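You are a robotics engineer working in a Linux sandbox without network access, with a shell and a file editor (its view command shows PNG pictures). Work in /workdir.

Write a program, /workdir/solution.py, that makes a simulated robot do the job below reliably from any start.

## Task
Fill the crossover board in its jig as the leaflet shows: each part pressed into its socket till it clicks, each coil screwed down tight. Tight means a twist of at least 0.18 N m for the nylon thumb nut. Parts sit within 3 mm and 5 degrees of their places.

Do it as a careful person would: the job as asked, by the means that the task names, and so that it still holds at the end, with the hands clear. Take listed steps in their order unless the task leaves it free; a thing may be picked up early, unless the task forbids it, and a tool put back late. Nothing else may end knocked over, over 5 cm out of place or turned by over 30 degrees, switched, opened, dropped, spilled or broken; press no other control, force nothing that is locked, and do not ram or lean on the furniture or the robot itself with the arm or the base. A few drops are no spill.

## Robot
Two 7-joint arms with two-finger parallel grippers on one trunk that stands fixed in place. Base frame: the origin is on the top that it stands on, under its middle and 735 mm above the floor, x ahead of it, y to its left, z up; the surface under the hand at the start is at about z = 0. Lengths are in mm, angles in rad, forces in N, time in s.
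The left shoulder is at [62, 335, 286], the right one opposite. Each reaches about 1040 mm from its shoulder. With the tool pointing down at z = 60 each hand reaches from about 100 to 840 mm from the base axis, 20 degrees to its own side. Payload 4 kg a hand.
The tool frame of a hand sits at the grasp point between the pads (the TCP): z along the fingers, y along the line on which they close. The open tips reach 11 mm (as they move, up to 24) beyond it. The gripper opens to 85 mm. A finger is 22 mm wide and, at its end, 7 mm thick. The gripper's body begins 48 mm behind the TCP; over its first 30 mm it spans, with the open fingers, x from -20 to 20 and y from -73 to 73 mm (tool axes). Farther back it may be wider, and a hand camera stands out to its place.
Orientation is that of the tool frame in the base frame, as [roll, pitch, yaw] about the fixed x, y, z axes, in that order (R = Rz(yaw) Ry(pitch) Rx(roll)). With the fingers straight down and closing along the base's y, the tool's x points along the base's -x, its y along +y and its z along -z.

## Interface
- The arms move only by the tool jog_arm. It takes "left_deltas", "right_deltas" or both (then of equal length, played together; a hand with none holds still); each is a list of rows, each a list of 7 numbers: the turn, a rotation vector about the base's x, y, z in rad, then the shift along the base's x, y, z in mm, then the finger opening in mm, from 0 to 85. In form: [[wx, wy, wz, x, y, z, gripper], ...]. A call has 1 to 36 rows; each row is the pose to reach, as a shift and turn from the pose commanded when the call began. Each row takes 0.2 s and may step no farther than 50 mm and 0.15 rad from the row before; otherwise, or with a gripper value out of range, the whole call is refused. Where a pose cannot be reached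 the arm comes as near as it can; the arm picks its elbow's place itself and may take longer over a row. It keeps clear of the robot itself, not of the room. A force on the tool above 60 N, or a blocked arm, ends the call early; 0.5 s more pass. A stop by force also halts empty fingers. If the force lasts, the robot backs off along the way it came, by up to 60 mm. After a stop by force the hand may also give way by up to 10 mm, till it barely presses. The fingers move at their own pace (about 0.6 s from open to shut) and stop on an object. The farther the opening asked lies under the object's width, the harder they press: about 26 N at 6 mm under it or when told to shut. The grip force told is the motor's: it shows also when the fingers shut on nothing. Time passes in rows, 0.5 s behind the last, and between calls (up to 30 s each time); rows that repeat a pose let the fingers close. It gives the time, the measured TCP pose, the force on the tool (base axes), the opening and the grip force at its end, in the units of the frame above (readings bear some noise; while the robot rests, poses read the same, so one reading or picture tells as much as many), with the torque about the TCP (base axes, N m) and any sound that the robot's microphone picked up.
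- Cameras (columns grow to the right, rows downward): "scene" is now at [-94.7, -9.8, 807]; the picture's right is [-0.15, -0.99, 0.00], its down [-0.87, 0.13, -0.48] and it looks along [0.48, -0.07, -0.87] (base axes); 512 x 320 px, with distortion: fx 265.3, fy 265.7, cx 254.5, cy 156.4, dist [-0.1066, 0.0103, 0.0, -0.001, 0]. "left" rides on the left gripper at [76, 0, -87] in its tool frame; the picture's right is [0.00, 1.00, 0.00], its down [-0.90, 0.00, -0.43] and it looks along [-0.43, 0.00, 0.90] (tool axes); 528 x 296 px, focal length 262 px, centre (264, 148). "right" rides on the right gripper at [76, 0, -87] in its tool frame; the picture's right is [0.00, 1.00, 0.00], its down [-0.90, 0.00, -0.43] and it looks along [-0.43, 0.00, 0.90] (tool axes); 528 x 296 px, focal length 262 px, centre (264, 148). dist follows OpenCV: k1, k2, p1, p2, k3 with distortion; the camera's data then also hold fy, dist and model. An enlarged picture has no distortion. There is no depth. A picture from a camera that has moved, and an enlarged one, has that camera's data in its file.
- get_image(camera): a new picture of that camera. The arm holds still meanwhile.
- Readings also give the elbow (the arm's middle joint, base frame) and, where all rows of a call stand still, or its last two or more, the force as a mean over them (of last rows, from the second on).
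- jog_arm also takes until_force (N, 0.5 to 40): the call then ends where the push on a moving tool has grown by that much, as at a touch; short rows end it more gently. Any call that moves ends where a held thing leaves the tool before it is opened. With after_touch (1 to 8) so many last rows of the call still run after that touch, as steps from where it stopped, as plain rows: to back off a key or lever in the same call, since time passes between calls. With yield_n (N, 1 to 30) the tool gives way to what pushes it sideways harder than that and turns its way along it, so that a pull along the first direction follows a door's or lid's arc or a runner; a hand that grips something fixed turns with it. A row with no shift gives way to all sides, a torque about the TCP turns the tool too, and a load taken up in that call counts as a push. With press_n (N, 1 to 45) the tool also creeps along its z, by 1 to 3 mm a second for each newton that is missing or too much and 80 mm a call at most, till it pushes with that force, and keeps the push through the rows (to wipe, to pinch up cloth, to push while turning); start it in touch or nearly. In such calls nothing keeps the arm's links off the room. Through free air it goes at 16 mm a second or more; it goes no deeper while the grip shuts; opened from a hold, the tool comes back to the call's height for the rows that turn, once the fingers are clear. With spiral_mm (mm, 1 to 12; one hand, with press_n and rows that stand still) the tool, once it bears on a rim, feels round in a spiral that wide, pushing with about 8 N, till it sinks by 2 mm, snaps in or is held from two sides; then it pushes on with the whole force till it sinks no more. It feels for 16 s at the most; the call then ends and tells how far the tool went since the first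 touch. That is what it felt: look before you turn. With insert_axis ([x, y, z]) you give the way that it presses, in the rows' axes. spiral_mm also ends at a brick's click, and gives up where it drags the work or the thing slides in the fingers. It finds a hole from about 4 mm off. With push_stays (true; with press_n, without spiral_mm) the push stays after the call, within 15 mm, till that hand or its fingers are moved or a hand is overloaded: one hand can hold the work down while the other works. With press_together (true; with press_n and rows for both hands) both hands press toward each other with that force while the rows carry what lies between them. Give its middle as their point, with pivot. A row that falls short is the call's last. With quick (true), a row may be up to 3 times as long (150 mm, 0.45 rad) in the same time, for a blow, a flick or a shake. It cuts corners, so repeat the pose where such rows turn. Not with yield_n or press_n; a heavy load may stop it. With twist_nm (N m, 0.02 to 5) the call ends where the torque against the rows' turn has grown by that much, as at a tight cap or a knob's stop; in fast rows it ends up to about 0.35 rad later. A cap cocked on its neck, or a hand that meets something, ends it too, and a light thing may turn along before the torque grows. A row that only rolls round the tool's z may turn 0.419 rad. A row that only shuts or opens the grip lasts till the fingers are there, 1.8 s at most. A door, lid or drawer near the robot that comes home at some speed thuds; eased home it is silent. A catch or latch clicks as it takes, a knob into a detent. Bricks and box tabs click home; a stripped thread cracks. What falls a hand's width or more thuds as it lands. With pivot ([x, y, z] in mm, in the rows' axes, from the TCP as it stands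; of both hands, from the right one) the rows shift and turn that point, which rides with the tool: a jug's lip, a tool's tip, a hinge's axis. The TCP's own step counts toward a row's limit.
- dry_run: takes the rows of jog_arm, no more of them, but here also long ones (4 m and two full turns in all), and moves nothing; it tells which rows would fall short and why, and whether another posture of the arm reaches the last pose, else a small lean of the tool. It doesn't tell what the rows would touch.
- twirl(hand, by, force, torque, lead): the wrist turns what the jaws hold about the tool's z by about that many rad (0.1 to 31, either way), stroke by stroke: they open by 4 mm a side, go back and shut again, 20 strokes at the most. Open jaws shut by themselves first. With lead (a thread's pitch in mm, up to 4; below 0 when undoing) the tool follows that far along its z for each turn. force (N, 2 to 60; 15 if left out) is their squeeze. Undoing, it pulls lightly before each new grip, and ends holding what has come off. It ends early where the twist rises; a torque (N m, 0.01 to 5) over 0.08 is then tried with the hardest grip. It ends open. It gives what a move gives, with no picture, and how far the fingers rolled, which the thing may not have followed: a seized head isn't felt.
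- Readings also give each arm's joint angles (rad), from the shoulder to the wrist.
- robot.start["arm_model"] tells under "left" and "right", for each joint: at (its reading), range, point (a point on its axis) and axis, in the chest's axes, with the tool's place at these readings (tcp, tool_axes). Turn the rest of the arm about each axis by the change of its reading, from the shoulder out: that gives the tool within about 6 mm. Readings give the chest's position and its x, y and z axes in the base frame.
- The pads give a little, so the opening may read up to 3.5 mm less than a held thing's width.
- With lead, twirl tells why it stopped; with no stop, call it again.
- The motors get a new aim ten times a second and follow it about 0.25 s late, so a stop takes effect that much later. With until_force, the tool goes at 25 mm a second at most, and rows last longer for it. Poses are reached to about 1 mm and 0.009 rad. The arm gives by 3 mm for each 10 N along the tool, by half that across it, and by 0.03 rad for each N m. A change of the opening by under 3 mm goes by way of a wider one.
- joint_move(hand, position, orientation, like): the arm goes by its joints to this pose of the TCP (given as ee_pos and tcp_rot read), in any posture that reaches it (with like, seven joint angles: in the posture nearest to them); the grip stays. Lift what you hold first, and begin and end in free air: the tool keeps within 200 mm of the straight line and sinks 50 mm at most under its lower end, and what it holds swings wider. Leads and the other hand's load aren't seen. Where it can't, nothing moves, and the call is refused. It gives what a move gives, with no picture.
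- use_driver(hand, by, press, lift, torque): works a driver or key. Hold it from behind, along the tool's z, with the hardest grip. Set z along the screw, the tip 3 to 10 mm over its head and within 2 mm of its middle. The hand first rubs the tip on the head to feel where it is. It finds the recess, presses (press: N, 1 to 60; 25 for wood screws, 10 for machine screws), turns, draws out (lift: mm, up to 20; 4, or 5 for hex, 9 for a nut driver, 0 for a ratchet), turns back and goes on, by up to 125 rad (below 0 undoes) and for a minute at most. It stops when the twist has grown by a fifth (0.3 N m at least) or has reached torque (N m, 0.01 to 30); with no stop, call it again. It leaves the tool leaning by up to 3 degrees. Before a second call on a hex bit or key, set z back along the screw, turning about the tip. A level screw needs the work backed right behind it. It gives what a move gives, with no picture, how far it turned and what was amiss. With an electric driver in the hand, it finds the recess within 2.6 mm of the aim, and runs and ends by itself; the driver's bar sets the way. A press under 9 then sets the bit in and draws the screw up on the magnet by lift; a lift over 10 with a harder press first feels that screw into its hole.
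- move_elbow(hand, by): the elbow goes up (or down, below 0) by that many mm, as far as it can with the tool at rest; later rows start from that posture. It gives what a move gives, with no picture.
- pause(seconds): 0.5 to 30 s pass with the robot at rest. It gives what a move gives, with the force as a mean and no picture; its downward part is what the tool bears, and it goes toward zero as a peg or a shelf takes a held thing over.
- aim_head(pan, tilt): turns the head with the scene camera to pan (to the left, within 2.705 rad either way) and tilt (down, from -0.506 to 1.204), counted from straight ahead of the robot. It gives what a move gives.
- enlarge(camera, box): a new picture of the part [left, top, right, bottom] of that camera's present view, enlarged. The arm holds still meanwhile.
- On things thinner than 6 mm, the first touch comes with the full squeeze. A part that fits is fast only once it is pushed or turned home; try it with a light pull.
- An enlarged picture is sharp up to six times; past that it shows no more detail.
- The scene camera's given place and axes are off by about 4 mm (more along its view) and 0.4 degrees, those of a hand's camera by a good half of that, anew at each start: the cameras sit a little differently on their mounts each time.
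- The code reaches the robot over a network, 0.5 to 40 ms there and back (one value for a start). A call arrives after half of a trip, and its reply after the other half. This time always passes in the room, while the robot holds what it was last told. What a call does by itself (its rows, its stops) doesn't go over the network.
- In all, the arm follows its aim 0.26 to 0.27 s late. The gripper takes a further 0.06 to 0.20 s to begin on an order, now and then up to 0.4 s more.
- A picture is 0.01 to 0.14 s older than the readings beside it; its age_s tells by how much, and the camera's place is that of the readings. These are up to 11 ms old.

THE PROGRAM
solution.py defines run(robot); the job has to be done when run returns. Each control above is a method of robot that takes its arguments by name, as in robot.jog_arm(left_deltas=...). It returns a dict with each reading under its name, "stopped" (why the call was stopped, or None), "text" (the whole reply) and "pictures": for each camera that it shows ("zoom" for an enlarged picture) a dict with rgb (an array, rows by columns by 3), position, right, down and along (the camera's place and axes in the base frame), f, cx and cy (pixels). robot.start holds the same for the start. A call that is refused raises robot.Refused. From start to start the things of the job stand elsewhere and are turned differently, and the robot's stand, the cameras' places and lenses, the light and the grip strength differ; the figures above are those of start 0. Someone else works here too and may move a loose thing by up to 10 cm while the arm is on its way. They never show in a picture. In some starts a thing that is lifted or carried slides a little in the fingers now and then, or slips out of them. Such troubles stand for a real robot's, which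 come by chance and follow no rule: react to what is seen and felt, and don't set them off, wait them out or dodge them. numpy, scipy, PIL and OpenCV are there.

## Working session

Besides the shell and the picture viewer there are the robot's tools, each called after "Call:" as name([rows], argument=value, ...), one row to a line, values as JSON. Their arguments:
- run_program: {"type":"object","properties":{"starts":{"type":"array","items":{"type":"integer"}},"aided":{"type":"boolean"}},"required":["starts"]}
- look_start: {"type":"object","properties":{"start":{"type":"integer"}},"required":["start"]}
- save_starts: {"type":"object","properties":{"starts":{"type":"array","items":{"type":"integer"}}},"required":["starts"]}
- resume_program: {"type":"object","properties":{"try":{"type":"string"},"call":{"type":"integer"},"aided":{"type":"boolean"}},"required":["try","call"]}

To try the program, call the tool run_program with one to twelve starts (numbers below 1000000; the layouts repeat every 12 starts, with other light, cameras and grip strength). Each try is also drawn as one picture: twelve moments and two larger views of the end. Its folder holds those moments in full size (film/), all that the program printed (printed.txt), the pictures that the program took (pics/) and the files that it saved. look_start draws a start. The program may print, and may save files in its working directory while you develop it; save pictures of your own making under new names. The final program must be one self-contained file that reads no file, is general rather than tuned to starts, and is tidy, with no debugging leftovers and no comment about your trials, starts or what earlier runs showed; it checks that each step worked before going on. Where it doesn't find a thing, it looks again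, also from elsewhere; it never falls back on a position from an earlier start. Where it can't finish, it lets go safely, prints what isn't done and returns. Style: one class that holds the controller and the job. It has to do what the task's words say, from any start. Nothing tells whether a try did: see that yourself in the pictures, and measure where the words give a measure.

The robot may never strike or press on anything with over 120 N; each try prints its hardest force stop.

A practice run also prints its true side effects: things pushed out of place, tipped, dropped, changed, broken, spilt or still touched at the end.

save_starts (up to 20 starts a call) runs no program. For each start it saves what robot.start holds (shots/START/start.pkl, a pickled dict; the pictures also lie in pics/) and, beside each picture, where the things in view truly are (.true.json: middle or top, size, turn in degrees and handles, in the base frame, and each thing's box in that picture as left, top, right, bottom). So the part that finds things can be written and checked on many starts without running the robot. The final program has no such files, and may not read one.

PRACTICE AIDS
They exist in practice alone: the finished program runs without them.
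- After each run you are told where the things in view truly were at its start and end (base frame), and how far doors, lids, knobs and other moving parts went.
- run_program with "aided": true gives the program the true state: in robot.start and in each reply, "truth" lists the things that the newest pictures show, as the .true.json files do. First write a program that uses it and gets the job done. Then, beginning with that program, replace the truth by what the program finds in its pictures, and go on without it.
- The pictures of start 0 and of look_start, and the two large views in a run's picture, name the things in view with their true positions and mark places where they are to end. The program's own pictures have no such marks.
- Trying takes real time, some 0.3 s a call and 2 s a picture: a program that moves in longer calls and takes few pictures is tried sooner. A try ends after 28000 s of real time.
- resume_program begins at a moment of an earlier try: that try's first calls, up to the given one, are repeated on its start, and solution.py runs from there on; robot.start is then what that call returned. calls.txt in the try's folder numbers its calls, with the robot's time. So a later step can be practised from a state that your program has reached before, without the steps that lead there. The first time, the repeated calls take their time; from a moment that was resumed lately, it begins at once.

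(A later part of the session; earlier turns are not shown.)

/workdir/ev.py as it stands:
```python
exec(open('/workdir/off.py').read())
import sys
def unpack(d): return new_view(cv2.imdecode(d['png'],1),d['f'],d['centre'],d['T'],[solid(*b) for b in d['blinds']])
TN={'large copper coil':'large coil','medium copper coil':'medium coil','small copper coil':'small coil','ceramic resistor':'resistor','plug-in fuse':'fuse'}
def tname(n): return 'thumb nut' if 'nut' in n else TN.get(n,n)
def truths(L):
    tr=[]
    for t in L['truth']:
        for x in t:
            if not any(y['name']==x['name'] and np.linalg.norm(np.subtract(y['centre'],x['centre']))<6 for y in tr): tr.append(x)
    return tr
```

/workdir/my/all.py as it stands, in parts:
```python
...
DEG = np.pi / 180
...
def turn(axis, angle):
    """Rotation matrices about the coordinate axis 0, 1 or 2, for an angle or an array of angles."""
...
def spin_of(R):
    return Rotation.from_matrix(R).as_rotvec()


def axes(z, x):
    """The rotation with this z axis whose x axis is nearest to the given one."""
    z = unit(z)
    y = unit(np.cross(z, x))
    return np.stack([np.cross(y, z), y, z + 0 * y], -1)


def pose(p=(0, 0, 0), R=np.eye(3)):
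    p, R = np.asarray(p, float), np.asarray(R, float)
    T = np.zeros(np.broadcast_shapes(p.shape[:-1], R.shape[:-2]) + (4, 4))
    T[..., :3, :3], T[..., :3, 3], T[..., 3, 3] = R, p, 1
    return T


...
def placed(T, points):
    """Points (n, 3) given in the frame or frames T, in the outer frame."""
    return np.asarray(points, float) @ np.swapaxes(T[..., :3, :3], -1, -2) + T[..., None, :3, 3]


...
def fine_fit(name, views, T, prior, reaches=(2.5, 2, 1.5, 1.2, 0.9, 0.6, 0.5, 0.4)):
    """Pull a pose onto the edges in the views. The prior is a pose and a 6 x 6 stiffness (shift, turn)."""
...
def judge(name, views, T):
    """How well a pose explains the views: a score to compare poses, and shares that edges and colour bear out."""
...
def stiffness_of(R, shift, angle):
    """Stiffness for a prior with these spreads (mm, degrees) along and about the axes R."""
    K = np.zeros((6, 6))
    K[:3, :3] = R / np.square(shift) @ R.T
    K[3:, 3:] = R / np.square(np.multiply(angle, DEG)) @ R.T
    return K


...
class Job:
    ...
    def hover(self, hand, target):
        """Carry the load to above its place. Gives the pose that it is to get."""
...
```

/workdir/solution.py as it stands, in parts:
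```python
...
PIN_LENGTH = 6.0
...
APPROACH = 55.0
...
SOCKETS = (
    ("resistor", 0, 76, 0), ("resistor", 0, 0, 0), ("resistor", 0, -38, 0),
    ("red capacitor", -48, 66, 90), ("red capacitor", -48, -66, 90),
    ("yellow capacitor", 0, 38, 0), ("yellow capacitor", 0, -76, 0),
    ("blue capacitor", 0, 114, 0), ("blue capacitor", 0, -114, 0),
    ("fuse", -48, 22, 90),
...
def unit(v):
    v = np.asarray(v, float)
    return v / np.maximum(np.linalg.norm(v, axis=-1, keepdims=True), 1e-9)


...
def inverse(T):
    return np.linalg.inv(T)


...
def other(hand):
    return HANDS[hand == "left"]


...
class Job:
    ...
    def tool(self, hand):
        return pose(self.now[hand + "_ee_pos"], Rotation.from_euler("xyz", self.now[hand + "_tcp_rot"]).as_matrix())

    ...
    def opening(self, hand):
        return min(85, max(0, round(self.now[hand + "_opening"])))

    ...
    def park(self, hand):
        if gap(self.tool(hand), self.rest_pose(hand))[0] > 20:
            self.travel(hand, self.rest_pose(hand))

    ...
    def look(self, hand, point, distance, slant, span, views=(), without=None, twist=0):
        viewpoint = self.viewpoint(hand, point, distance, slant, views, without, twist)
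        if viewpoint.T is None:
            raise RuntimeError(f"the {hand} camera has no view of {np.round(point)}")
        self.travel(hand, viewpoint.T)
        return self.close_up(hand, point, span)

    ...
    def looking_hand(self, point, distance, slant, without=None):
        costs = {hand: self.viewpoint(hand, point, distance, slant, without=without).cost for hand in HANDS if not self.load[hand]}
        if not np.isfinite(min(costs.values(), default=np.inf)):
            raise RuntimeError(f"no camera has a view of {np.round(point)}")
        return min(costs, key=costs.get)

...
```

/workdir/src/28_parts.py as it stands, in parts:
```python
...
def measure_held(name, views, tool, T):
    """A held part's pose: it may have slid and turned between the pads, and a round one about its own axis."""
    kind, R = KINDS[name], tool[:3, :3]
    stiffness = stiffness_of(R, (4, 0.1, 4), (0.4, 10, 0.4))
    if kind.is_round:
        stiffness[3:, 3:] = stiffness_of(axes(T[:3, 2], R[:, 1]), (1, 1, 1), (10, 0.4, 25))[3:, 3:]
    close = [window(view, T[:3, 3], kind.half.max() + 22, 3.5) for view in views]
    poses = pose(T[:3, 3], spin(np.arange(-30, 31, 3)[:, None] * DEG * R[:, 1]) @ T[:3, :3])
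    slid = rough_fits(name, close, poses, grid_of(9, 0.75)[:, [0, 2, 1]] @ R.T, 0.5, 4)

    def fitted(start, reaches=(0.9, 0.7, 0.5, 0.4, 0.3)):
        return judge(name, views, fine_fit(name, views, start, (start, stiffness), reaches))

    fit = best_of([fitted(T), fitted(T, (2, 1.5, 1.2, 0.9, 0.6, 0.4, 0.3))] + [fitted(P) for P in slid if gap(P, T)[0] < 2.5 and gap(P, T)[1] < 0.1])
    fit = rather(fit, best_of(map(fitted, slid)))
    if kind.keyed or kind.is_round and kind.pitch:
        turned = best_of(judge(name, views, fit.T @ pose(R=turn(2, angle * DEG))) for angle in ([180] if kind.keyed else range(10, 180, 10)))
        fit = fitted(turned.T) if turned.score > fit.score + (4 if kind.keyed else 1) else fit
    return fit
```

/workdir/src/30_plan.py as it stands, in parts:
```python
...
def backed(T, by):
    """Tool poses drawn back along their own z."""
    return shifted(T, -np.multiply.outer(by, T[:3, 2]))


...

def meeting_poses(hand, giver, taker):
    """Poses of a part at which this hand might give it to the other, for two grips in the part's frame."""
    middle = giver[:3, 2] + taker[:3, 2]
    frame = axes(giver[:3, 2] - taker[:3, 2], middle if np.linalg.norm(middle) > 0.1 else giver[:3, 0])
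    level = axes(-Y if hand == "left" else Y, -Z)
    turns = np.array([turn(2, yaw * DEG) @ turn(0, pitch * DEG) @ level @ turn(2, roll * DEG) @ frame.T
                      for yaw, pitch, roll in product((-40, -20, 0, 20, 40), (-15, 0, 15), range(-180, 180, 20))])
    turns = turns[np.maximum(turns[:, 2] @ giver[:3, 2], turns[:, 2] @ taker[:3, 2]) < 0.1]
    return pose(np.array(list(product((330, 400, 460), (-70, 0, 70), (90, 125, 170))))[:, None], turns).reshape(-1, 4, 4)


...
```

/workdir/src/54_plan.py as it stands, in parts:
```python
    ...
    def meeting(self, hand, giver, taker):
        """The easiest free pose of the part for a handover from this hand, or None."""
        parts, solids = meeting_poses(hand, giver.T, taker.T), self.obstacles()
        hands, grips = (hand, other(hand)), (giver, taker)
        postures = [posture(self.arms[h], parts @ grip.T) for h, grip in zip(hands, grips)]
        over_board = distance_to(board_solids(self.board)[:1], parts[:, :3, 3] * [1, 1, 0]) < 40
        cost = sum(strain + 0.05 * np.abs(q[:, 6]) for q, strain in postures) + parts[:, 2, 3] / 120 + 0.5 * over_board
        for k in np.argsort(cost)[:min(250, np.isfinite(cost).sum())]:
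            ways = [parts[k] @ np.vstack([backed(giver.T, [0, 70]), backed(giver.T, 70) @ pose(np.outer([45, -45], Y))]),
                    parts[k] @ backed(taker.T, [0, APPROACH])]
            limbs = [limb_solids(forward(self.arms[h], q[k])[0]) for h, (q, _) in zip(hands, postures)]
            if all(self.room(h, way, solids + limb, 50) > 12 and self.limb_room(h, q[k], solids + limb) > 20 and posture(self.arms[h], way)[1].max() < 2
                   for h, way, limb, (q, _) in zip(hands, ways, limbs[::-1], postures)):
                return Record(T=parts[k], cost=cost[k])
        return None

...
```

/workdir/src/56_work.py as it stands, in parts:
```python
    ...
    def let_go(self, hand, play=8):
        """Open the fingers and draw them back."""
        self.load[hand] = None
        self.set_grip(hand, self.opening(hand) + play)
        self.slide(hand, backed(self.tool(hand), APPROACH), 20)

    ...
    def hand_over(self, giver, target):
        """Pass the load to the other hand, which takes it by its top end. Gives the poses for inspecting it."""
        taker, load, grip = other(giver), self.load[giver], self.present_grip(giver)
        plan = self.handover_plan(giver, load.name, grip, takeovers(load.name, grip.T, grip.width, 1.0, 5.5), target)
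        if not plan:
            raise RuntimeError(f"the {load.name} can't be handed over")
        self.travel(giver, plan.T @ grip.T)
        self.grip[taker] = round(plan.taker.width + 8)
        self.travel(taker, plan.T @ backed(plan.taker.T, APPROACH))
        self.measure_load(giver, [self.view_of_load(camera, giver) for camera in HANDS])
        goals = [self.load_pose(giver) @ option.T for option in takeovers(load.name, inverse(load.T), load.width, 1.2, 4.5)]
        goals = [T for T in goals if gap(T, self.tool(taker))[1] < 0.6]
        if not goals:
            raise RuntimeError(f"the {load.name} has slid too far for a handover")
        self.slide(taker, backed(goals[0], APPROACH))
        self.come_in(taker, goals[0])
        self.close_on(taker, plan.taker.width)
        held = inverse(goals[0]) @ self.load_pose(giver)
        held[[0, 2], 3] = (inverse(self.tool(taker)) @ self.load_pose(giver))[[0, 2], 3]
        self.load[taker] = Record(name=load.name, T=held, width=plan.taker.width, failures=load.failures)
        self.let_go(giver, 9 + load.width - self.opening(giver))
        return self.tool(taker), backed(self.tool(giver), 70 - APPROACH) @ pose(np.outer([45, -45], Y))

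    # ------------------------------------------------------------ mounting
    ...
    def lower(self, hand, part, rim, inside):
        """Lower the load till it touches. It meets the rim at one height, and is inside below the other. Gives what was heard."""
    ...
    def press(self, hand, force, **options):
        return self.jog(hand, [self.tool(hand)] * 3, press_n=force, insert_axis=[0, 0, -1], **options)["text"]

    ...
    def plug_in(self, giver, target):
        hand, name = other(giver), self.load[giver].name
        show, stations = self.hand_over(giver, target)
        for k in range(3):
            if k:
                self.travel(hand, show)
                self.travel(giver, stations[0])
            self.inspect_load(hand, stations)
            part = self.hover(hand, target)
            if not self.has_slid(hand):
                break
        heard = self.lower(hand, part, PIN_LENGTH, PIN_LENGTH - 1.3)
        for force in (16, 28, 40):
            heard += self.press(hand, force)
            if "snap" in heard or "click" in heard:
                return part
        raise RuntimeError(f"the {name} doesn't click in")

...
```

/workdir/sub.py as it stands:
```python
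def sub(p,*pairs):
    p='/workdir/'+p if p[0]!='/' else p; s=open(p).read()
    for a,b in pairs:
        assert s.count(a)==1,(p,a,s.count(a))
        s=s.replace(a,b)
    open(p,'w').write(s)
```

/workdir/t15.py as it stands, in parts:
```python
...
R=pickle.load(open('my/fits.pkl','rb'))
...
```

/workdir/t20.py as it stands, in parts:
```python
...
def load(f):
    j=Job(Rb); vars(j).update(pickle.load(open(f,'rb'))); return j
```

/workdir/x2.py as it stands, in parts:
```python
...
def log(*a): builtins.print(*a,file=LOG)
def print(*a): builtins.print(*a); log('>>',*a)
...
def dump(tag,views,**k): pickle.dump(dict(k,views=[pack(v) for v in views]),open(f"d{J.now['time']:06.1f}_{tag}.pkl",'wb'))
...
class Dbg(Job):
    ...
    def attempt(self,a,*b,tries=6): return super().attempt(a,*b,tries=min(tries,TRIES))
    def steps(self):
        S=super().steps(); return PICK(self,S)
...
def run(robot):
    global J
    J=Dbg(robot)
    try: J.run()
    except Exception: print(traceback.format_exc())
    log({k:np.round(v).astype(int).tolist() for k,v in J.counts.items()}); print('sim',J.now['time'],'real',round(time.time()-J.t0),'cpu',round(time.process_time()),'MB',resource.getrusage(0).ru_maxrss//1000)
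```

```bash
cd /workdir && export OMP_NUM_THREADS=1 && cat > t33.py <<'E'
import pickle,glob,sys
for r in sorted(glob.glob(sys.argv[1])):
    S=sorted(glob.glob(r+'/d*seat.pkl'))
    if not S: continue
    last=pickle.load(open(S[-1],'rb'))
    print(r[-2:],*[f"{t['name'][:4]}:{t.get('yaw'):.0f}/{t.get('tilt')}" for t in last['truth'] or [] if 200<t['centre'][0]<330 and t['centre'][2]>20 and 'coil' not in t['name'] and 'nut' not in t['name']])
E
python t33.py 'runs/015_start*'; cat my/mock.txt
```

```text
24 blue:90/1 cera:-90/0 yell:-90/0 cera:-90/0 cera:-90/0 yell:90/0 gree:-90/0 red :90/0 plug:-90/3 grey:-90/0 red :90/0 grey:89/0
25 blue:-90/0 cera:90/0 yell:90/0 cera:-90/0 cera:-90/0 yell:90/0 blue:90/1 red :90/0 plug:-90/0 grey:90/0 red :90/1 grey:90/0
26 blue:-90/0 cera:-90/0 yell:-90/1 cera:-90/0 cera:-90/0 yell:90/0 blue:-90/0 gree:-90/0 red :90/0 grey:90/0 red :90/1
27
28 blue:90/0 cera:-90/1 yell:-90/1 cera:-90/0 yell:90/0 blue:-90/1 gree:90/0 red :90/0 plug:90/0 grey:90/0 red :90/0 grey:-90/0
29 blue:-90/0 cera:90/0 yell:90/0 cera:90/0 yell:90/0 blue:90/1 gree:90/0 red :90/2 plug:-90/1 grey:90/0 red :90/1 grey:-90/0
30 blue:-90/2 cera:90/0 yell:90/0 cera:90/0 cera:-90/0 yell:90/0 blue:90/1 gree:90/0 red :-90/1 plug:90/2 grey:-90/0 red :-90/0 grey:-90/0
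31 blue:-90/1 cera:90/0 yell:-90/0 cera:90/0 cera:90/0 yell:-90/0 gree:90/0 red :90/0 plug:-90/0 grey:90/0 red :90/0 grey:90/0
32 blue:90/1 cera:-90/0 yell:90/0 cera:-90/0 cera:-90/0 blue:-90/3 gree:90/0 red :90/1 plug:-90/0 grey:90/0 red :90/0
33 blue:90/0 cera:-90/0 yell:-90/0 cera:90/0 yell:90/0 blue:-90/0 gree:90/0 red :90/1 plug:90/1 grey:90/0 red :90/0 grey:-90/0
```

```bash
cd /workdir && export OMP_NUM_THREADS=1 && python - <<'E'
import pickle,glob,json
last=pickle.load(open(sorted(glob.glob('runs/015_start29/d*seat.pkl'))[-1],'rb'))
for t in last['truth']: print(t['name'],t['centre'],t['size'],t['yaw'],t['tilt'],[k for k in t if k not in('name','centre','size','yaw','tilt','foot_top_z')])
for f in sorted(glob.glob('shots/[0-5]/pics/*scene*.true.json')):
    d=json.load(open(f)); d=d['things'] if isinstance(d,dict) else d
    print([(t['name'][:5],t['size'],t['yaw'],t['tilt']) for t in d if 'termin' in t['name']])
E
ls runs/015_start29/film | tail -3; cat my/mock.txt
```

```text
large copper coil [373.0, -82.0, 26.0] [55.0, 55.0, 24.0] -81.0 0 []
medium copper coil [372.0, -170.0, 24.0] [45.0, 45.0, 20.0] -152.0 0 []
small copper coil [372.0, -256.0, 22.0] [35.0, 35.0, 17.0] -145.0 0 []
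blue capacitor [315.0, -284.0, 35.0] [20.0, 20.0, 40.0] -90.0 0 []
ceramic resistor [315.0, -94.0, 26.0] [11.0, 30.0, 22.0] 90.0 0 []
yellow capacitor [315.0, -246.0, 32.0] [18.0, 32.0, 34.0] 90.0 0 []
ceramic resistor [315.0, -170.0, 26.0] [11.0, 30.0, 22.0] 90.0 0 []
yellow capacitor [315.0, -132.0, 32.0] [18.0, 32.0, 34.0] 90.0 0 []
blue capacitor [316.0, -56.0, 35.0] [20.0, 20.0, 40.0] 90.0 1 []
green terminal block [267.0, -60.0, 26.0] [21.0, 14.0, 23.0] 90.0 0 []
red capacitor [267.0, -104.0, 28.0] [26.0, 11.0, 26.0] 90.0 2 []
plug-in fuse [267.0, -148.0, 26.0] [20.0, 9.0, 22.0] -90.0 1 []
grey terminal block [267.0, -192.0, 26.0] [21.0, 14.0, 23.0] 90.0 0 []
red capacitor [267.0, -236.0, 28.0] [26.0, 11.0, 26.0] 90.0 1 []
grey terminal block [267.0, -280.0, 26.0] [21.0, 14.0, 23.0] -90.0 0 []
nylon thumb nut [372.0, -255.0, 38.0] [24.0, 24.0, 14.0] 133.0 0 []
[('green', [21.0, 14.0, 23.0], 1.0, 90), ('grey ', [21.0, 14.0, 23.0], -78.0, 90), ('grey ', [21.0, 14.0, 23.0], 95.0, 90)]
[('grey ', [21.0, 14.0, 23.0], 0.0, 90), ('grey ', [21.0, 14.0, 23.0], -146.0, 90)]
[('green', [21.0, 14.0, 23.0], -85.0, 90), ('grey ', [21.0, 14.0, 23.0], -45.0, 90), ('grey ', [21.0, 14.0, 23.0], -121.0, 90)]
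[('green', [21.0, 14.0, 23.0], -80.0, 90), ('grey ', [21.0, 14.0, 23.0], -118.0, 90), ('grey ', [21.0, 14.0, 23.0], 111.0, 90)]
[('green', [21.0, 14.0, 23.0], -104.0, 90), ('grey ', [21.0, 14.0, 23.0], 127.0, 90), ('grey ', [21.0, 14.0, 23.0], 37.0, 90)]
[('green', [21.0, 14.0, 23.0], 137.0, 90), ('grey ', [21.0, 14.0, 23.0], 87.0, 90), ('grey ', [21.0, 14.0, 23.0], 22.0, 90)]
09_1461s.png
10_1714s.png
11_2084s.png
runs/011_start12 sim 857 pics 87 cpu 65 sweep 20 0.4
  aside left thumb nut from [ 163. -367.] [410.  85.   7.] up [0. 0. 1.]
runs/013_start13 sim 797 pics 82 cpu 65 sweep 20 0.2
  aside left grey terminal block from [461. 168.] [410. 175.   7.] up [0. 1. 0.]
  aside right grey terminal block from [  33. -457.] [410.  70.   7.] up [0. 1. 0.]
```

```bash
cd /workdir && ls runs/015_start29 | grep -v "^d[0-9]\|^state\|^plan"; python -c "
import cv2,glob
for f in glob.glob('runs/015_start29/*.png')+glob.glob('runs/015_start29/film/11*'): print(f,cv2.imread(f).shape)"; ls runs/015_start29/d1[89]*  runs/015_start29/d20*
```

```text
calls.txt
film
film.png
log.txt
pics
printed.txt
solution.py
runs/015_start29/film.png (1000, 1280, 3)
runs/015_start29/film/11_2084s.png (400, 640, 3)
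runs/015_start29/d1808.0_held.pkl
runs/015_start29/d1817.3_hover.pkl
runs/015_start29/d1827.4_seat.pkl
runs/015_start29/d1843.5_exam.pkl
runs/015_start29/d1894.5_held.pkl
runs/015_start29/d1907.1_held.pkl
runs/015_start29/d1918.8_hover.pkl
runs/015_start29/d1929.3_seat.pkl
runs/015_start29/d2000.5_exam.pkl
runs/015_start29/d2041.0_held.pkl
runs/015_start29/d2052.3_held.pkl
runs/015_start29/d2064.6_hover.pkl
runs/015_start29/d2075.3_seat.pkl
```

```bash
cd /workdir && export OMP_NUM_THREADS=1 && cat > t34.py <<'E'
exec(open('/workdir/ev.py').read())
import re
for r in sorted(glob.glob(sys.argv[1])):
    L=open(r+'/log.txt').read().split('\n')
    for f in sorted(glob.glob(r+'/d*hover.pkl')):
        d=pickle.load(open(f,'rb'))
        if sys.argv[2] not in d['name'] or not d['truth']: continue
        c=placed(d['T'],[(0,0,-3)])[0]; t=min(d['truth'],key=lambda t:np.linalg.norm(c-t['centre']))
        tm=float(f.split('/d')[1][:6]); i=[k for k,l in enumerate(L) if 'until_force' in l and 0<float(l.split()[0])-tm<15]
        h=[l for l in L[i[0]:i[0]+4] if 'height' in l][0] if i else ''
        yaw=np.degrees(np.arctan2(d['T'][1,0],d['T'][0,0]))
        print(f[14:24],'truth-mine',(t['centre']-c).round(1),'yaw',round((t['yaw']-90-yaw+90)%180-90),'tilt',t['tilt'],'mine',round(np.degrees(np.arccos(d['T'][2,2])),1),'tool y',d['tool'][:2,1].round(1),h[10:32])
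E
python t34.py 'runs/015_start*' blue; cat my/mock.txt | tail -n +6
```

```text
24/d1426.2 truth-mine [ 0.4 -0.2 -0.5] yaw -4 tilt 2 mine 0.3 tool y [ 1. -0.]  d[0.02 0.32 7.39] r[-
25/d1579.3 truth-mine [-0.1  0.2  0.7] yaw 1 tilt 2 mine 0.1 tool y [-0.5 -0.9]  d[-0.39 -0.29  4.62] 
25/d1700.4 truth-mine [-0.   0.7 -0. ] yaw 1 tilt 2 mine 0.2 tool y [-1.   0.2]  d[-0.24 -0.36  4.68] 
26/d1897.7 truth-mine [ 0.  -0.2  0.7] yaw 8 tilt 2 mine 0.5 tool y [-1.  -0.2]  d[2.06 0.29 5.62] r[-
26/d2004.3 truth-mine [-0.5  0.3  0.5] yaw 10 tilt 1 mine 0.4 tool y [-0.8 -0.6]  d[-1.04  0.72  4.85] 
28/d1320.7 truth-mine [ 0.6 -0.2 -0.3] yaw -10 tilt 2 mine 0.3 tool y [-1.   0.1]  d[0.28 0.47 7.07] r[ 
28/d1409.9 truth-mine [-0.3  0.3  0.2] yaw -4 tilt 1 mine 0.2 tool y [-1.  -0.2]  d[0.11 0.2  7.23] r[ 
29/d1574.9 truth-mine [ 0.6  0.9 -0.2] yaw 2 tilt 1 mine 0.2 tool y [ 0.1 -1. ]  d[ 0.53 -0.71  4.78] 
29/d1670.5 truth-mine [-0.1  0.1 -0.8] yaw 1 tilt 0 mine 0.0 tool y [-0.1 -1. ]  d[-0.02  0.27  4.85] 
30/d1319.8 truth-mine [ 0.4  0.3 -0.2] yaw 2 tilt 3 mine 0.3 tool y [-0.7  0.7]  d[ 0.04 -0.02  5.49] 
30/d1406.9 truth-mine [-0.4 -0.5 -0.3] yaw -45 tilt 3 mine 0.5 tool y [-0.7 -0.7]  d[-0.17 -0.06  5.31] 
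30/d1512.1 truth-mine [ 0.   0.6 -1. ] yaw 13 tilt 2 mine 0.2 tool y [-0.9 -0.5]  d[-0.68 -0.01  5.55] 
30/d1625.7 truth-mine [ 0.  -0.9  0.1] yaw -2 tilt 1 mine 0.2 tool y [-0.9 -0.5]  d[-0.5   0.15  5.23] 
31/d1503.9 truth-mine [ 0.5 -0.1  0.2] yaw 2 tilt 1 mine 0.2 tool y [-0. -1.]  d[ 0.08 -0.19  5.17] 
31/d1579.8 truth-mine [0.4 1.  0.4] yaw 10 tilt 1 mine 0.1 tool y [-1.  -0.2]  d[ 0.48 -0.3   6.87] 
32/d1346.8 truth-mine [ 0.3 -0.3 -0.4] yaw -10 tilt 0 mine 0.3 tool y [-0.2 -1. ]  d[ 0.38 -0.39  7.4 ] 
32/d1429.0 truth-mine [-0.2  0.5 -0.2] yaw -5 tilt 1 mine 0.3 tool y [-0.4 -0.9]  d[-0.26  0.14  7.25] 
33/d1471.0 truth-mine [ 0.7 -0.1  0.4] yaw 0 tilt 1 mine 0.2 tool y [-1. -0.]  d[-0.67  0.13  4.67] 
33/d1541.5 truth-mine [0.9 0.4 0.3] yaw -4 tilt 0 mine 0.3 tool y [-0.1 -1. ]  d[-0.24 -0.05  7.08] 
```

```bash
cd /workdir && export OMP_NUM_THREADS=1 && for k in resistor red yellow fuse terminal; do python t34.py 'runs/015_start*' $k | awk -v k=$k '{for(i=1;i<=NF;i++){if($i=="tilt")t=t" "$(i+1); if($i=="yaw")y=y" "$(i+1)}} END{print k,"tilt",t; print "   yaw",y}'; done; cat > t35.py <<'E'
# refit blue inspections with other priors, against the true tilt at that moment
exec(open('/workdir/ev.py').read())
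for f in sorted(glob.glob('runs/015_start*/d*held.pkl')):
    d=pickle.load(open(f,'rb'))
    if 'blue' not in d['name'] or len(d['views'])!=3: continue
    V=[unpack(v) for v in d['views']]; T=d['T']; R=d['tool'][:3,:3]; n=d['name']
    t=min(d['truth'],key=lambda t:np.linalg.norm(T[:3,3]-t['centre']))
    K=stiffness_of(R,(4,.5,4),(1,1,1)); K[3:,3:]=stiffness_of(axes(T[:3,2],R[:,1]),(1,1,1),(10,5,25))[3:,3:]
    P=fine_fit(n,V,T,(T,K),(1.2,.9,.7,.5,.4,.3,.3))
    tl=lambda T:np.degrees(np.arccos(T[2,2])).round(1)
    print(f[14:24],'true',t['tilt'],t['yaw'],'fit',tl(T),'free',tl(P),'tool',tl(d['tool']@pose(R=turn(0,np.pi))),'dfree(tool)',R.T@(P-T)[:3,3],(R.T@spin_of(P[:3,:3]@T[:3,:3].T)/DEG).round(1),'axis in tool',np.degrees(R.T@T[:3,2])[:2].round(1),round(judge(n,V,T).score),round(judge(n,V,P).score))
E
python t35.py; cat my/mock.txt | tail -n +6
```

```text
resistor tilt  2 0 1 2 1 0 1 1 1 1 1 1 1 1 0 0 1 0 2 1 0 2 1 0 0 2 0
   yaw  0 0 0 0 0 0 0 0 0 0 0 0 0 0 0 0 0 0 0 0 0 0 0 0 0 0 0
red tilt  1 1 1 1 1 2 1 1 2 1 1 1 1 1 1 1 1 1
   yaw  90 90 89 -90 89 90 90 90 -90 90 90 90 -89 90 -90 90 -90 -90
yellow tilt  1 1 1 1 1 2 2 1 2 2 1 1 1 1 1 1 1
   yaw  0 0 0 0 0 0 0 1 0 0 0 0 0 0 0 0 0
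fuse tilt  3 1 0 2 1 2 0 0 1
   yaw  -90 -90 -90 90 90 90 -90 90 90
terminal tilt  2 0 1 2 3 1 2 1 2 3 3 3 1 2 3 1 2 2 2 3 1 0 0 1 1 1
   yaw  90 -90 -90 -90 -90 90 -90 -90 -90 -90 -90 -90 -90 -90 90 90 -89 90 90 -90 -90 -90 -90 90 -90 -90
24/d1420.2 true 31 73.0 fit 29.6 free 29.7 tool 29.6 dfree(tool) [0.04 0.04 0.01] [0.1 0.1 0.4] axis in tool [-0.1 -0.1] 79 80
25/d1567.6 true 63 34.0 fit 65.4 free 65.4 tool 65.1 dfree(tool) [-0.02 -0.09  0.06] [ 0.   0.  -1.3] axis in tool [0.2 0.4] 86 86
25/d1687.6 true 48 -90.0 fit 46.2 free 46.8 tool 47.2 dfree(tool) [ 0.12 -0.03 -0.05] [ 0.5  0.5 -4.2] axis in tool [1.5 0.8] 80 82
26/d1884.2 true 63 130.0 fit 64.5 free 64.7 tool 63.3 dfree(tool) [0.06 0.09 0.  ] [-0.1 -0.2  7.5] axis in tool [ 1.3 -0.2] 86 87
26/d1991.4 true 57 86.0 fit 58.1 free 57.9 tool 58.0 dfree(tool) [ 0.09  0.13 -0.01] [ 0.1  0.3 -0.3] axis in tool [ 0.3 -0.2] 77 74
28/d1307.8 true 57 126.0 fit 57.9 free 57.7 tool 58.0 dfree(tool) [ 0.09 -0.03  0.01] [-0.1  0.2  7.9] axis in tool [ 0.  -0.2] 82 81
28/d1396.6 true 57 -75.0 fit 58.5 free 57.8 tool 57.8 dfree(tool) [ 0.13 -0.   -0.04] [-0.3  0.4 -8.1] axis in tool [ 0.9 -0.4] 78 75
29/d1565.6 true 59 112.0 fit 58.3 free 59.1 tool 59.8 dfree(tool) [ 0.2  -0.69 -0.7 ] [-0.5 -0.9  1.4] axis in tool [-1.5  0.9] 90 93
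29/d1660.0 true 54 -62.0 fit 54.1 free 55.1 tool 54.0 dfree(tool) [-0.05 -0.36 -0.15] [-1.2  0.2 -6.8] axis in tool [0.2 0. ] 96 96
30/d1308.3 true 53 -133.0 fit 53.0 free 51.6 tool 53.6 dfree(tool) [ 0.03 -0.48 -0.27] [ 1.8 -0.1 -2.4] axis in tool [1.3 1.3] 86 89
30/d1397.2 true 57 -55.0 fit 57.3 free 58.5 tool 56.1 dfree(tool) [ 0.08  0.58 -0.27] [-2.1  0.2  6.9] axis in tool [ 1.4 -0.3] 61 69
30/d1498.5 true 62 -78.0 fit 64.2 free 64.1 tool 63.1 dfree(tool) [-0.03  0.06 -0.  ] [ 0.1  0.2 -0.6] axis in tool [ 1.3 -0.2] 83 83
30/d1615.6 true 53 -20.0 fit 54.4 free 54.3 tool 54.5 dfree(tool) [-0.21 -0.56 -0.38] [0.  0.1 1.8] axis in tool [0.5 0.3] 90 90
31/d1495.1 true 69 41.0 fit 68.6 free 68.2 tool 69.3 dfree(tool) [-0.04  0.32 -0.04] [-0.4  0.1 -1.4] axis in tool [-0.4 -0.6] 74 76
31/d1565.1 true 58 129.0 fit 57.3 free 57.2 tool 58.3 dfree(tool) [0.05 0.06 0.02] [ 0.6  0.1 22.1] axis in tool [-1.1 -0. ] 71 68
32/d1338.3 true 53 113.0 fit 53.3 free 54.3 tool 53.1 dfree(tool) [-0.11 -0.37 -0.17] [-1.1  0.2  1.8] axis in tool [ 0.2 -0.2] 91 91
32/d1419.1 true 53 -50.0 fit 54.0 free 54.4 tool 54.7 dfree(tool) [-0.18 -0.63 -0.35] [-0.7  0.4 -2. ] axis in tool [-0.6  0.6] 91 85
33/d1464.8 true 29 82.0 fit 29.0 free 29.1 tool 28.6 dfree(tool) [ 0.02 -0.01 -0.01] [-0.1  0.1 -0. ] axis in tool [-0.2 -0.3] 115 114
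33/d1532.4 true 53 -65.0 fit 53.9 free 53.5 tool 53.8 dfree(tool) [-0.06  0.09 -0.25] [ 0.4  0.1 -0.8] axis in tool [0.2 0. ] 85 82
```

```bash
cd /workdir && export OMP_NUM_THREADS=1 && cat my/mock.txt | tail -n +6; pkill -f t17.py; python - <<'E'
from sub import sub
sub('src/30_plan.py',('''def meeting_poses(''','''def inspection_poses(giver):
    """The two poses from which a hand that has given a part away looks at it."""
    return backed(giver, 70) @ pose(np.outer([105, -105], Y))


def meeting_poses('''))
sub('src/54_plan.py',('''backed(giver.T, 70) @ pose(np.outer([45, -45], Y))]),''','''inspection_poses(giver.T)]),'''))
sub('src/56_work.py',('''        self.let_go(giver, 9 + load.width - self.opening(giver))
        return self.tool(taker), backed(self.tool(giver), 70 - APPROACH) @ pose(np.outer([45, -45], Y))
''','''        stations = inspection_poses(self.tool(giver))
        self.let_go(giver, 9 + load.width - self.opening(giver))
        return self.tool(taker), stations
'''),
('''        heard = self.lower(hand, part, PIN_LENGTH, PIN_LENGTH - 1.3)
        for force in (16, 28, 40):
            heard += self.press(hand, force)
''','''        heard = self.lower(hand, part, PIN_LENGTH + 1, PIN_LENGTH + 0.4)
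        for force, options in ((16, {}), (16, dict(spiral_mm=3)), (30, {})):
            heard += self.press(hand, force, **options)
'''))
sub('src/28_parts.py',('''        stiffness[3:, 3:] = stiffness_of(axes(T[:3, 2], R[:, 1]), (1, 1, 1), (10, 0.4, 25))[3:, 3:]''','''        stiffness[3:, 3:] = stiffness_of(axes(T[:3, 2], R[:, 1]), (1, 1, 1), (10, 0.4 if kind.bore else 1, 25))[3:, 3:]'''))
sub('x2.py',('''    def steps(self):''','''    def photos(self):
        for name,x,y,a in SOCKETS:
            if 'terminal' in name and any(t.name==name and abs(placed(inverse(self.board),[t.T[:3,3]])[0,1]-y)<5 for t in self.mounted):
                p=placed(self.board,[(x,y,8)])[0]; h=self.looking_hand(p,200,35); self.park(other(h)); V=[]
                for sx in (-1,1): V.append(self.look(h,p,200,35,120,[Record(T=pose(p+200*unit(d))) for d in ((0,1,1.4),(0,-1,1.4),(-sx,0,1.4),(-sx,1,2),(-sx,-1,2),(0,0,1))]))
                dump('term',V,name=name,T=self.board@pose((x,y,8.5),turn(2,90*DEG)),truth=self.truth)
    def steps(self):'''),
('''    try: J.run()
''','''    try:
        J.run()
        if PHOTOS: J.photos()
'''),('TRIES=3\n','TRIES=4\nPHOTOS=False\n'))
E
(time python t17.py) > my/mock.txt 2>&1 &
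sleep 1; cat src/*.py x2.py > solution.py; cat >> solution.py <<'E'
PHOTOS=True
def PICK(j,S): return [S[1],S[4],S[13],S[14],S[16],S[17],S[18]]
E
```

```text
runs/013_start14 sim 1024 pics 98 cpu 91 sweep 20 0.3
  aside right thumb nut from [ 121. -506.] [155.  -0.   7.] up [0. 0. 1.]
  drag yellow capacitor [ 434. -271.    9.] [ 15. -45.   0.] room 10
  aside right grey terminal block from [482. 237.] [410. 180.   7.] up [0. 1. 0.]

runs/013_start16 sim 932 pics 90 cpu 74 sweep 20 0.5
  aside left green terminal block from [ 299. -282.] [425. 120.   7.] up [0. 1. 0.]
  aside left grey terminal block from [434. 378.] [425. 120.   7.] up [0. 1. 0.]
```

Call:
run_program(starts=[34,35,36,38,39,44], aided=true)

```text
start 34: the program ran to its end; ended at 919 s after 568 calls; force stops 0; side effects: none; picture: runs/016_start34/film.png
truly, at the start (base frame, mm): large copper coil middle [130.0, 7.0, 12.0], turned -47.0 degrees; medium copper coil middle [335.0, 321.0, 10.0], turned 175.0 degrees; small copper coil middle [411.0, 83.0, 9.0], turned 112.0 degrees; blue capacitor middle [356.0, 165.0, 10.0], turned 89.0 degrees; ceramic resistor middle [180.0, 255.0, 11.0], turned 0.0 degrees; ceramic resistor middle [422.0, 220.0, 6.0], turned 36.0 degrees; ceramic resistor middle [389.0, -319.0, 6.0], turned 115.0 degrees; yellow capacitor middle [268.0, 321.0, 9.0], turned -170.0 degrees; blue capacitor middle [459.0, -375.0, 10.0], turned -158.0 degrees; green terminal block middle [337.0, -344.0, 7.0], turned -90.0 degrees; red capacitor middle [148.0, -145.0, 6.0], turned -88.0 degrees; plug-in fuse middle [396.0, -394.0, 5.0], turned -114.0 degrees; grey terminal block middle [312.0, -282.0, 7.0], turned 171.0 degrees; red capacitor middle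 [380.0, 254.0, 6.0], turned 11.0 degrees; grey terminal block middle [448.0, 120.0, 7.0], turned -90.0 degrees; nylon thumb nut middle [453.0, -534.0, 7.0], turned 171.0 degrees
truly, at the end (base frame, mm): large copper coil middle [130.0, 7.0, 12.0], turned -47.0 degrees; medium copper coil middle [373.0, -120.0, 24.0], turned 89.0 degrees; small copper coil middle [411.0, 83.0, 9.0], turned 112.0 degrees; blue capacitor middle [316.0, -6.0, 35.0], turned 90.0 degrees; ceramic resistor middle [180.0, 255.0, 11.0], turned 0.0 degrees; yellow capacitor middle [128.0, -519.0, 9.0], turned -56.0 degrees; ceramic resistor middle [422.0, 220.0, 6.0], turned 36.0 degrees; ceramic resistor middle [389.0, -319.0, 6.0], turned 115.0 degrees; yellow capacitor middle [268.0, 321.0, 9.0], turned -170.0 degrees; blue capacitor middle [316.0, -234.0, 35.0], turned 90.0 degrees; green terminal block middle [268.0, -10.0, 26.0], turned 90.0 degrees; red capacitor middle [148.0, -145.0, 6.0], turned -88.0 degrees; plug-in fuse middle [396.0, -394.0, 5.0], turned -114.0 degrees; grey terminal block middle [267.0, -142.0, 26.0], turned 90.0 degrees; red capacitor middle [380.0, 254.0, 6.0], turned 11.0 degrees; grey terminal block middle [267.0, -230.0, 26.0], turned 90.0 degrees
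Trouble at 136 s: the left hand closed to 37 mm on a width of 46 mm.
sim 919.1 real 1254 cpu 123 MB 308

start 35: the program ran to its end; ended at 916 s after 565 calls; force stops 0; side effects: none; picture: runs/016_start35/film.png
truly, at the start (base frame, mm): large copper coil middle [256.0, 285.0, 12.0], turned 77.0 degrees; medium copper coil middle [417.0, 261.0, 10.0], turned 94.0 degrees; small copper coil middle [453.0, 28.0, 9.0], turned 144.0 degrees; blue capacitor middle [191.0, -230.0, 10.0], turned -90.0 degrees; ceramic resistor middle [439.0, -193.0, 6.0], turned 174.0 degrees; yellow capacitor middle [451.0, -331.0, 9.0], turned 54.0 degrees; ceramic resistor middle [191.0, 44.0, 6.0], turned -141.0 degrees; ceramic resistor middle [195.0, -385.0, 6.0], turned 82.0 degrees; yellow capacitor middle [404.0, -37.0, 9.0], turned 159.0 degrees; blue capacitor middle [181.0, -274.0, 10.0], turned 147.0 degrees; green terminal block middle [407.0, -722.0, 7.0], turned -129.0 degrees; red capacitor middle [190.0, -65.0, 6.0], turned -102.0 degrees; grey terminal block middle [149.0, -368.0, 7.0], turned 168.0 degrees; red capacitor middle [175.0, -148.0, 6.0], turned 114.0 degrees; grey terminal block middle [108.0, 188.0, 7.0], turned 3.0 degrees; nylon thumb nut middle [454.0, -491.0, 7.0], turned -176.0 degrees
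truly, at the end (base frame, mm): large copper coil middle [256.0, 285.0, 12.0], turned 77.0 degrees; medium copper coil middle [371.0, -220.0, 24.0], turned 48.0 degrees; small copper coil middle [453.0, 28.0, 9.0], turned 144.0 degrees; blue capacitor middle [315.0, -105.0, 35.0], turned -90.0 degrees; ceramic resistor middle [439.0, -193.0, 6.0], turned 174.0 degrees; yellow capacitor middle [451.0, -331.0, 9.0], turned 54.0 degrees; ceramic resistor middle [191.0, 44.0, 6.0], turned -141.0 degrees; ceramic resistor middle [195.0, -385.0, 6.0], turned 82.0 degrees; yellow capacitor middle [404.0, -37.0, 9.0], turned 159.0 degrees; blue capacitor middle [314.0, -333.0, 35.0], turned -90.0 degrees; green terminal block middle [267.0, -109.0, 26.0], turned -90.0 degrees; red capacitor middle [190.0, -65.0, 6.0], turned -102.0 degrees; plug-in fuse middle [207.0, -565.0, 5.0], turned 85.0 degrees; grey terminal block middle [266.0, -329.0, 26.0], turned 90.0 degrees; red capacitor middle [175.0, -148.0, 6.0], turned 114.0 degrees; grey terminal block middle [267.0, -241.0, 26.0], turned 90.0 degrees
sim 916.4 real 1257 cpu 112 MB 322

start 36: the program ran to its end; ended at 996 s after 607 calls; force stops 0; side effects: none; picture: runs/016_start36/film.png
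truly, at the start (base frame, mm): large copper coil middle [388.0, 143.0, 12.0], turned 136.0 degrees; medium copper coil middle [460.0, 303.0, 10.0], turned 170.0 degrees; small copper coil middle [428.0, 71.0, 9.0], turned 0.0 degrees; blue capacitor middle [144.0, -213.0, 10.0], turned -98.0 degrees; ceramic resistor middle [225.0, 277.0, 6.0], turned 73.0 degrees; yellow capacitor middle [202.0, -271.0, 9.0], turned 84.0 degrees; ceramic resistor middle [155.0, -81.0, 6.0], turned -53.0 degrees; ceramic resistor middle [151.0, -323.0, 6.0], turned 168.0 degrees; yellow capacitor middle [189.0, 143.0, 9.0], turned 177.0 degrees; blue capacitor middle [291.0, -328.0, 15.0], turned -87.0 degrees; green terminal block middle [424.0, -450.0, 7.0], turned 1.0 degrees; red capacitor middle [387.0, 299.0, 6.0], turned -113.0 degrees; plug-in fuse middle [190.0, -187.0, 5.0], turned 54.0 degrees; grey terminal block middle [468.0, -132.0, 7.0], turned -78.0 degrees; red capacitor middle [456.0, 193.0, 6.0], turned 89.0 degrees; grey terminal block middle [221.0, -105.0, 7.0], turned 95.0 degrees
truly, at the end (base frame, mm): large copper coil middle [388.0, 143.0, 12.0], turned 136.0 degrees; medium copper coil middle [372.0, -170.0, 24.0], turned 108.0 degrees; small copper coil middle [428.0, 71.0, 9.0], turned 0.0 degrees; blue capacitor middle [315.0, -284.0, 35.0], turned 90.0 degrees; ceramic resistor middle [225.0, 277.0, 6.0], turned 73.0 degrees; yellow capacitor middle [202.0, -271.0, 9.0], turned 84.0 degrees; ceramic resistor middle [155.0, -81.0, 6.0], turned -53.0 degrees; ceramic resistor middle [151.0, -323.0, 6.0], turned 168.0 degrees; yellow capacitor middle [189.0, 143.0, 9.0], turned 177.0 degrees; blue capacitor middle [316.0, -56.0, 35.0], turned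 -90.0 degrees; green terminal block middle [267.0, -59.0, 26.0], turned -90.0 degrees; red capacitor middle [387.0, 299.0, 6.0], turned -113.0 degrees; plug-in fuse middle [190.0, -187.0, 5.0], turned 54.0 degrees; grey terminal block middle [267.0, -279.0, 26.0], turned -90.0 degrees; red capacitor middle [456.0, 193.0, 6.0], turned 89.0 degrees; grey terminal block middle [267.0, -191.0, 26.0], turned 91.0 degrees
Trouble at 432 s: the right hand met something 11 mm before its grip.
sim 995.9 real 1298 cpu 146 MB 322

start 38: the program ran to its end; ended at 942 s after 559 calls; force stops 0; side effects: none; picture: runs/016_start38/film.png
truly, at the start (base frame, mm): large copper coil middle [105.0, 79.0, 12.0], turned -168.0 degrees; medium copper coil middle [296.0, 390.0, 10.0], turned -34.0 degrees; small copper coil middle [452.0, -211.0, 9.0], turned 0.0 degrees; blue capacitor middle [150.0, 230.0, 10.0], turned -112.0 degrees; ceramic resistor middle [446.0, -10.0, 6.0], turned 125.0 degrees; yellow capacitor middle [436.0, -272.0, 12.0], turned -12.0 degrees; ceramic resistor middle [189.0, 288.0, 6.0], turned -16.0 degrees; ceramic resistor middle [373.0, -427.0, 6.0], turned 180.0 degrees; yellow capacitor middle [464.0, 75.0, 9.0], turned -114.0 degrees; blue capacitor middle [258.0, -534.0, 10.0], turned 177.0 degrees; green terminal block middle [486.0, -476.0, 7.0], turned -85.0 degrees; red capacitor middle [463.0, 145.0, 6.0], turned 118.0 degrees; plug-in fuse middle [396.0, -355.0, 5.0], turned 68.0 degrees; grey terminal block middle [153.0, -78.0, 7.0], turned -45.0 degrees; red capacitor middle [408.0, 160.0, 6.0], turned -17.0 degrees; grey terminal block middle [479.0, 239.0, 7.0], turned -121.0 degrees
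truly, at the end (base frame, mm): large copper coil middle [105.0, 79.0, 12.0], turned -168.0 degrees; medium copper coil middle [372.0, -120.0, 24.0], turned -106.0 degrees; small copper coil middle [452.0, -211.0, 9.0], turned 0.0 degrees; blue capacitor middle [315.0, -6.0, 35.0], turned 90.0 degrees; ceramic resistor middle [446.0, -10.0, 6.0], turned 125.0 degrees; yellow capacitor middle [436.0, -272.0, 12.0], turned -12.0 degrees; ceramic resistor middle [189.0, 288.0, 6.0], turned -16.0 degrees; ceramic resistor middle [373.0, -427.0, 6.0], turned 180.0 degrees; yellow capacitor middle [464.0, 75.0, 9.0], turned -114.0 degrees; blue capacitor middle [315.0, -234.0, 35.0], turned 90.0 degrees; green terminal block middle [267.0, -10.0, 26.0], turned -90.0 degrees; red capacitor middle [463.0, 145.0, 6.0], turned 118.0 degrees; plug-in fuse middle [396.0, -355.0, 5.0], turned 68.0 degrees; grey terminal block middle [267.0, -142.0, 26.0], turned 90.0 degrees; red capacitor middle [408.0, 160.0, 6.0], turned -17.0 degrees; grey terminal block middle [266.0, -230.0, 26.0], turned -90.0 degrees
sim 941.6 real 1283 cpu 132 MB 308

start 39: the program ran to its end; ended at 1364 s after 652 calls; force stops 0; side effects: none; picture: runs/016_start39/film.png
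truly, at the start (base frame, mm): large copper coil middle [91.0, -60.0, 12.0], turned 2.0 degrees; medium copper coil middle [-20.0, 125.0, 10.0], turned -125.0 degrees; small copper coil middle [360.0, 108.0, 9.0], turned -26.0 degrees; blue capacitor middle [440.0, 144.0, 10.0], turned -145.0 degrees; ceramic resistor middle [124.0, -160.0, 6.0], turned -70.0 degrees; yellow capacitor middle [147.0, -283.0, 9.0], turned -176.0 degrees; ceramic resistor middle [331.0, 339.0, 6.0], turned 116.0 degrees; ceramic resistor middle [310.0, -609.0, 6.0], turned 69.0 degrees; yellow capacitor middle [261.0, 127.0, 9.0], turned 115.0 degrees; blue capacitor middle [350.0, -352.0, 10.0], turned 166.0 degrees; green terminal block middle [368.0, -487.0, 7.0], turned -80.0 degrees; red capacitor middle [389.0, -103.0, 6.0], turned 149.0 degrees; plug-in fuse middle [446.0, -542.0, 5.0], turned -149.0 degrees; grey terminal block middle [104.0, -194.0, 7.0], turned -118.0 degrees; red capacitor middle [385.0, 169.0, 6.0], turned 178.0 degrees; grey terminal block middle [324.0, 243.0, 7.0], turned 111.0 degrees
truly, at the end (base frame, mm): large copper coil middle [91.0, -60.0, 12.0], turned 2.0 degrees; medium copper coil middle [322.0, -170.0, 24.0], turned -171.0 degrees; small copper coil middle [360.0, 108.0, 9.0], turned -26.0 degrees; blue capacitor middle [265.0, -284.0, 35.0], turned -90.0 degrees; ceramic resistor middle [124.0, -160.0, 6.0], turned -70.0 degrees; yellow capacitor middle [147.0, -283.0, 9.0], turned -176.0 degrees; ceramic resistor middle [331.0, 339.0, 6.0], turned 116.0 degrees; ceramic resistor middle [310.0, -609.0, 6.0], turned 69.0 degrees; yellow capacitor middle [261.0, 127.0, 9.0], turned 115.0 degrees; blue capacitor middle [265.0, -56.0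, 35.0], turned -90.0 degrees; green terminal block middle [218.0, -60.0, 26.0], turned -90.0 degrees; red capacitor middle [389.0, -103.0, 6.0], turned 149.0 degrees; plug-in fuse middle [446.0, -542.0, 5.0], turned -149.0 degrees; grey terminal block middle [217.0, -192.0, 26.0], turned 90.0 degrees; red capacitor middle [385.0, 169.0, 6.0], turned 178.0 degrees; grey terminal block middle [217.0, -280.0, 26.0], turned -90.0 degrees
Trouble at 131 s: the medium coil isn't where it was.
sim 1364.2 real 1657 cpu 168 MB 322

start 44: the program ran to its end; ended at 1078 s after 645 calls; force stops 0; side effects: none; picture: runs/016_start44/film.png
truly, at the start (base frame, mm): large copper coil middle [434.0, 188.0, 12.0], turned -111.0 degrees; medium copper coil middle [94.0, -42.0, 10.0], turned -81.0 degrees; small copper coil middle [453.0, -36.0, 9.0], turned -158.0 degrees; blue capacitor middle [86.0, 80.0, 10.0], turned 71.0 degrees; ceramic resistor middle [264.0, 283.0, 6.0], turned 11.0 degrees; yellow capacitor middle [437.0, -272.0, 9.0], turned 18.0 degrees; ceramic resistor middle [138.0, 6.0, 6.0], turned -39.0 degrees; ceramic resistor middle [175.0, -404.0, 6.0], turned 177.0 degrees; yellow capacitor middle [161.0, 228.0, 9.0], turned 17.0 degrees; blue capacitor middle [451.0, -415.0, 10.0], turned 84.0 degrees; green terminal block middle [400.0, -550.0, 7.0], turned 170.0 degrees; red capacitor middle [356.0, 209.0, 6.0], turned 169.0 degrees; grey terminal block middle [431.0, -542.0, 7.0], turned 47.0 degrees; red capacitor middle [434.0, 39.0, 6.0], turned -14.0 degrees; grey terminal block middle [193.0, -85.0, 7.0], turned -147.0 degrees; nylon thumb nut middle [165.0, -321.0, 7.0], turned 178.0 degrees
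truly, at the end (base frame, mm): large copper coil middle [434.0, 188.0, 12.0], turned -111.0 degrees; medium copper coil middle [372.0, -170.0, 24.0], turned -64.0 degrees; small copper coil middle [453.0, -36.0, 9.0], turned -158.0 degrees; blue capacitor middle [314.0, -284.0, 35.0], turned 90.0 degrees; ceramic resistor middle [264.0, 283.0, 6.0], turned 11.0 degrees; yellow capacitor middle [437.0, -272.0, 9.0], turned 18.0 degrees; ceramic resistor middle [138.0, 6.0, 6.0], turned -39.0 degrees; ceramic resistor middle [175.0, -404.0, 6.0], turned 177.0 degrees; yellow capacitor middle [161.0, 228.0, 9.0], turned 17.0 degrees; blue capacitor middle [315.0, -56.0, 35.0], turned 90.0 degrees; green terminal block middle [267.0, -60.0, 26.0], turned 90.0 degrees; red capacitor middle [356.0, 209.0, 6.0], turned 169.0 degrees; plug-in fuse middle [115.0, -575.0, 5.0], turned -139.0 degrees; grey terminal block middle [267.0, -192.0, 26.0], turned 90.0 degrees; red capacitor middle [434.0, 39.0, 6.0], turned -14.0 degrees; grey terminal block middle [267.0, -280.0, 26.0], turned -90.0 degrees
Trouble at 404 s: the blue capacitor isn't where it was.
Trouble at 594 s: the blue capacitor slipped out of the left hand.
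sim 1077.8 real 1419 cpu 145 MB 304
```

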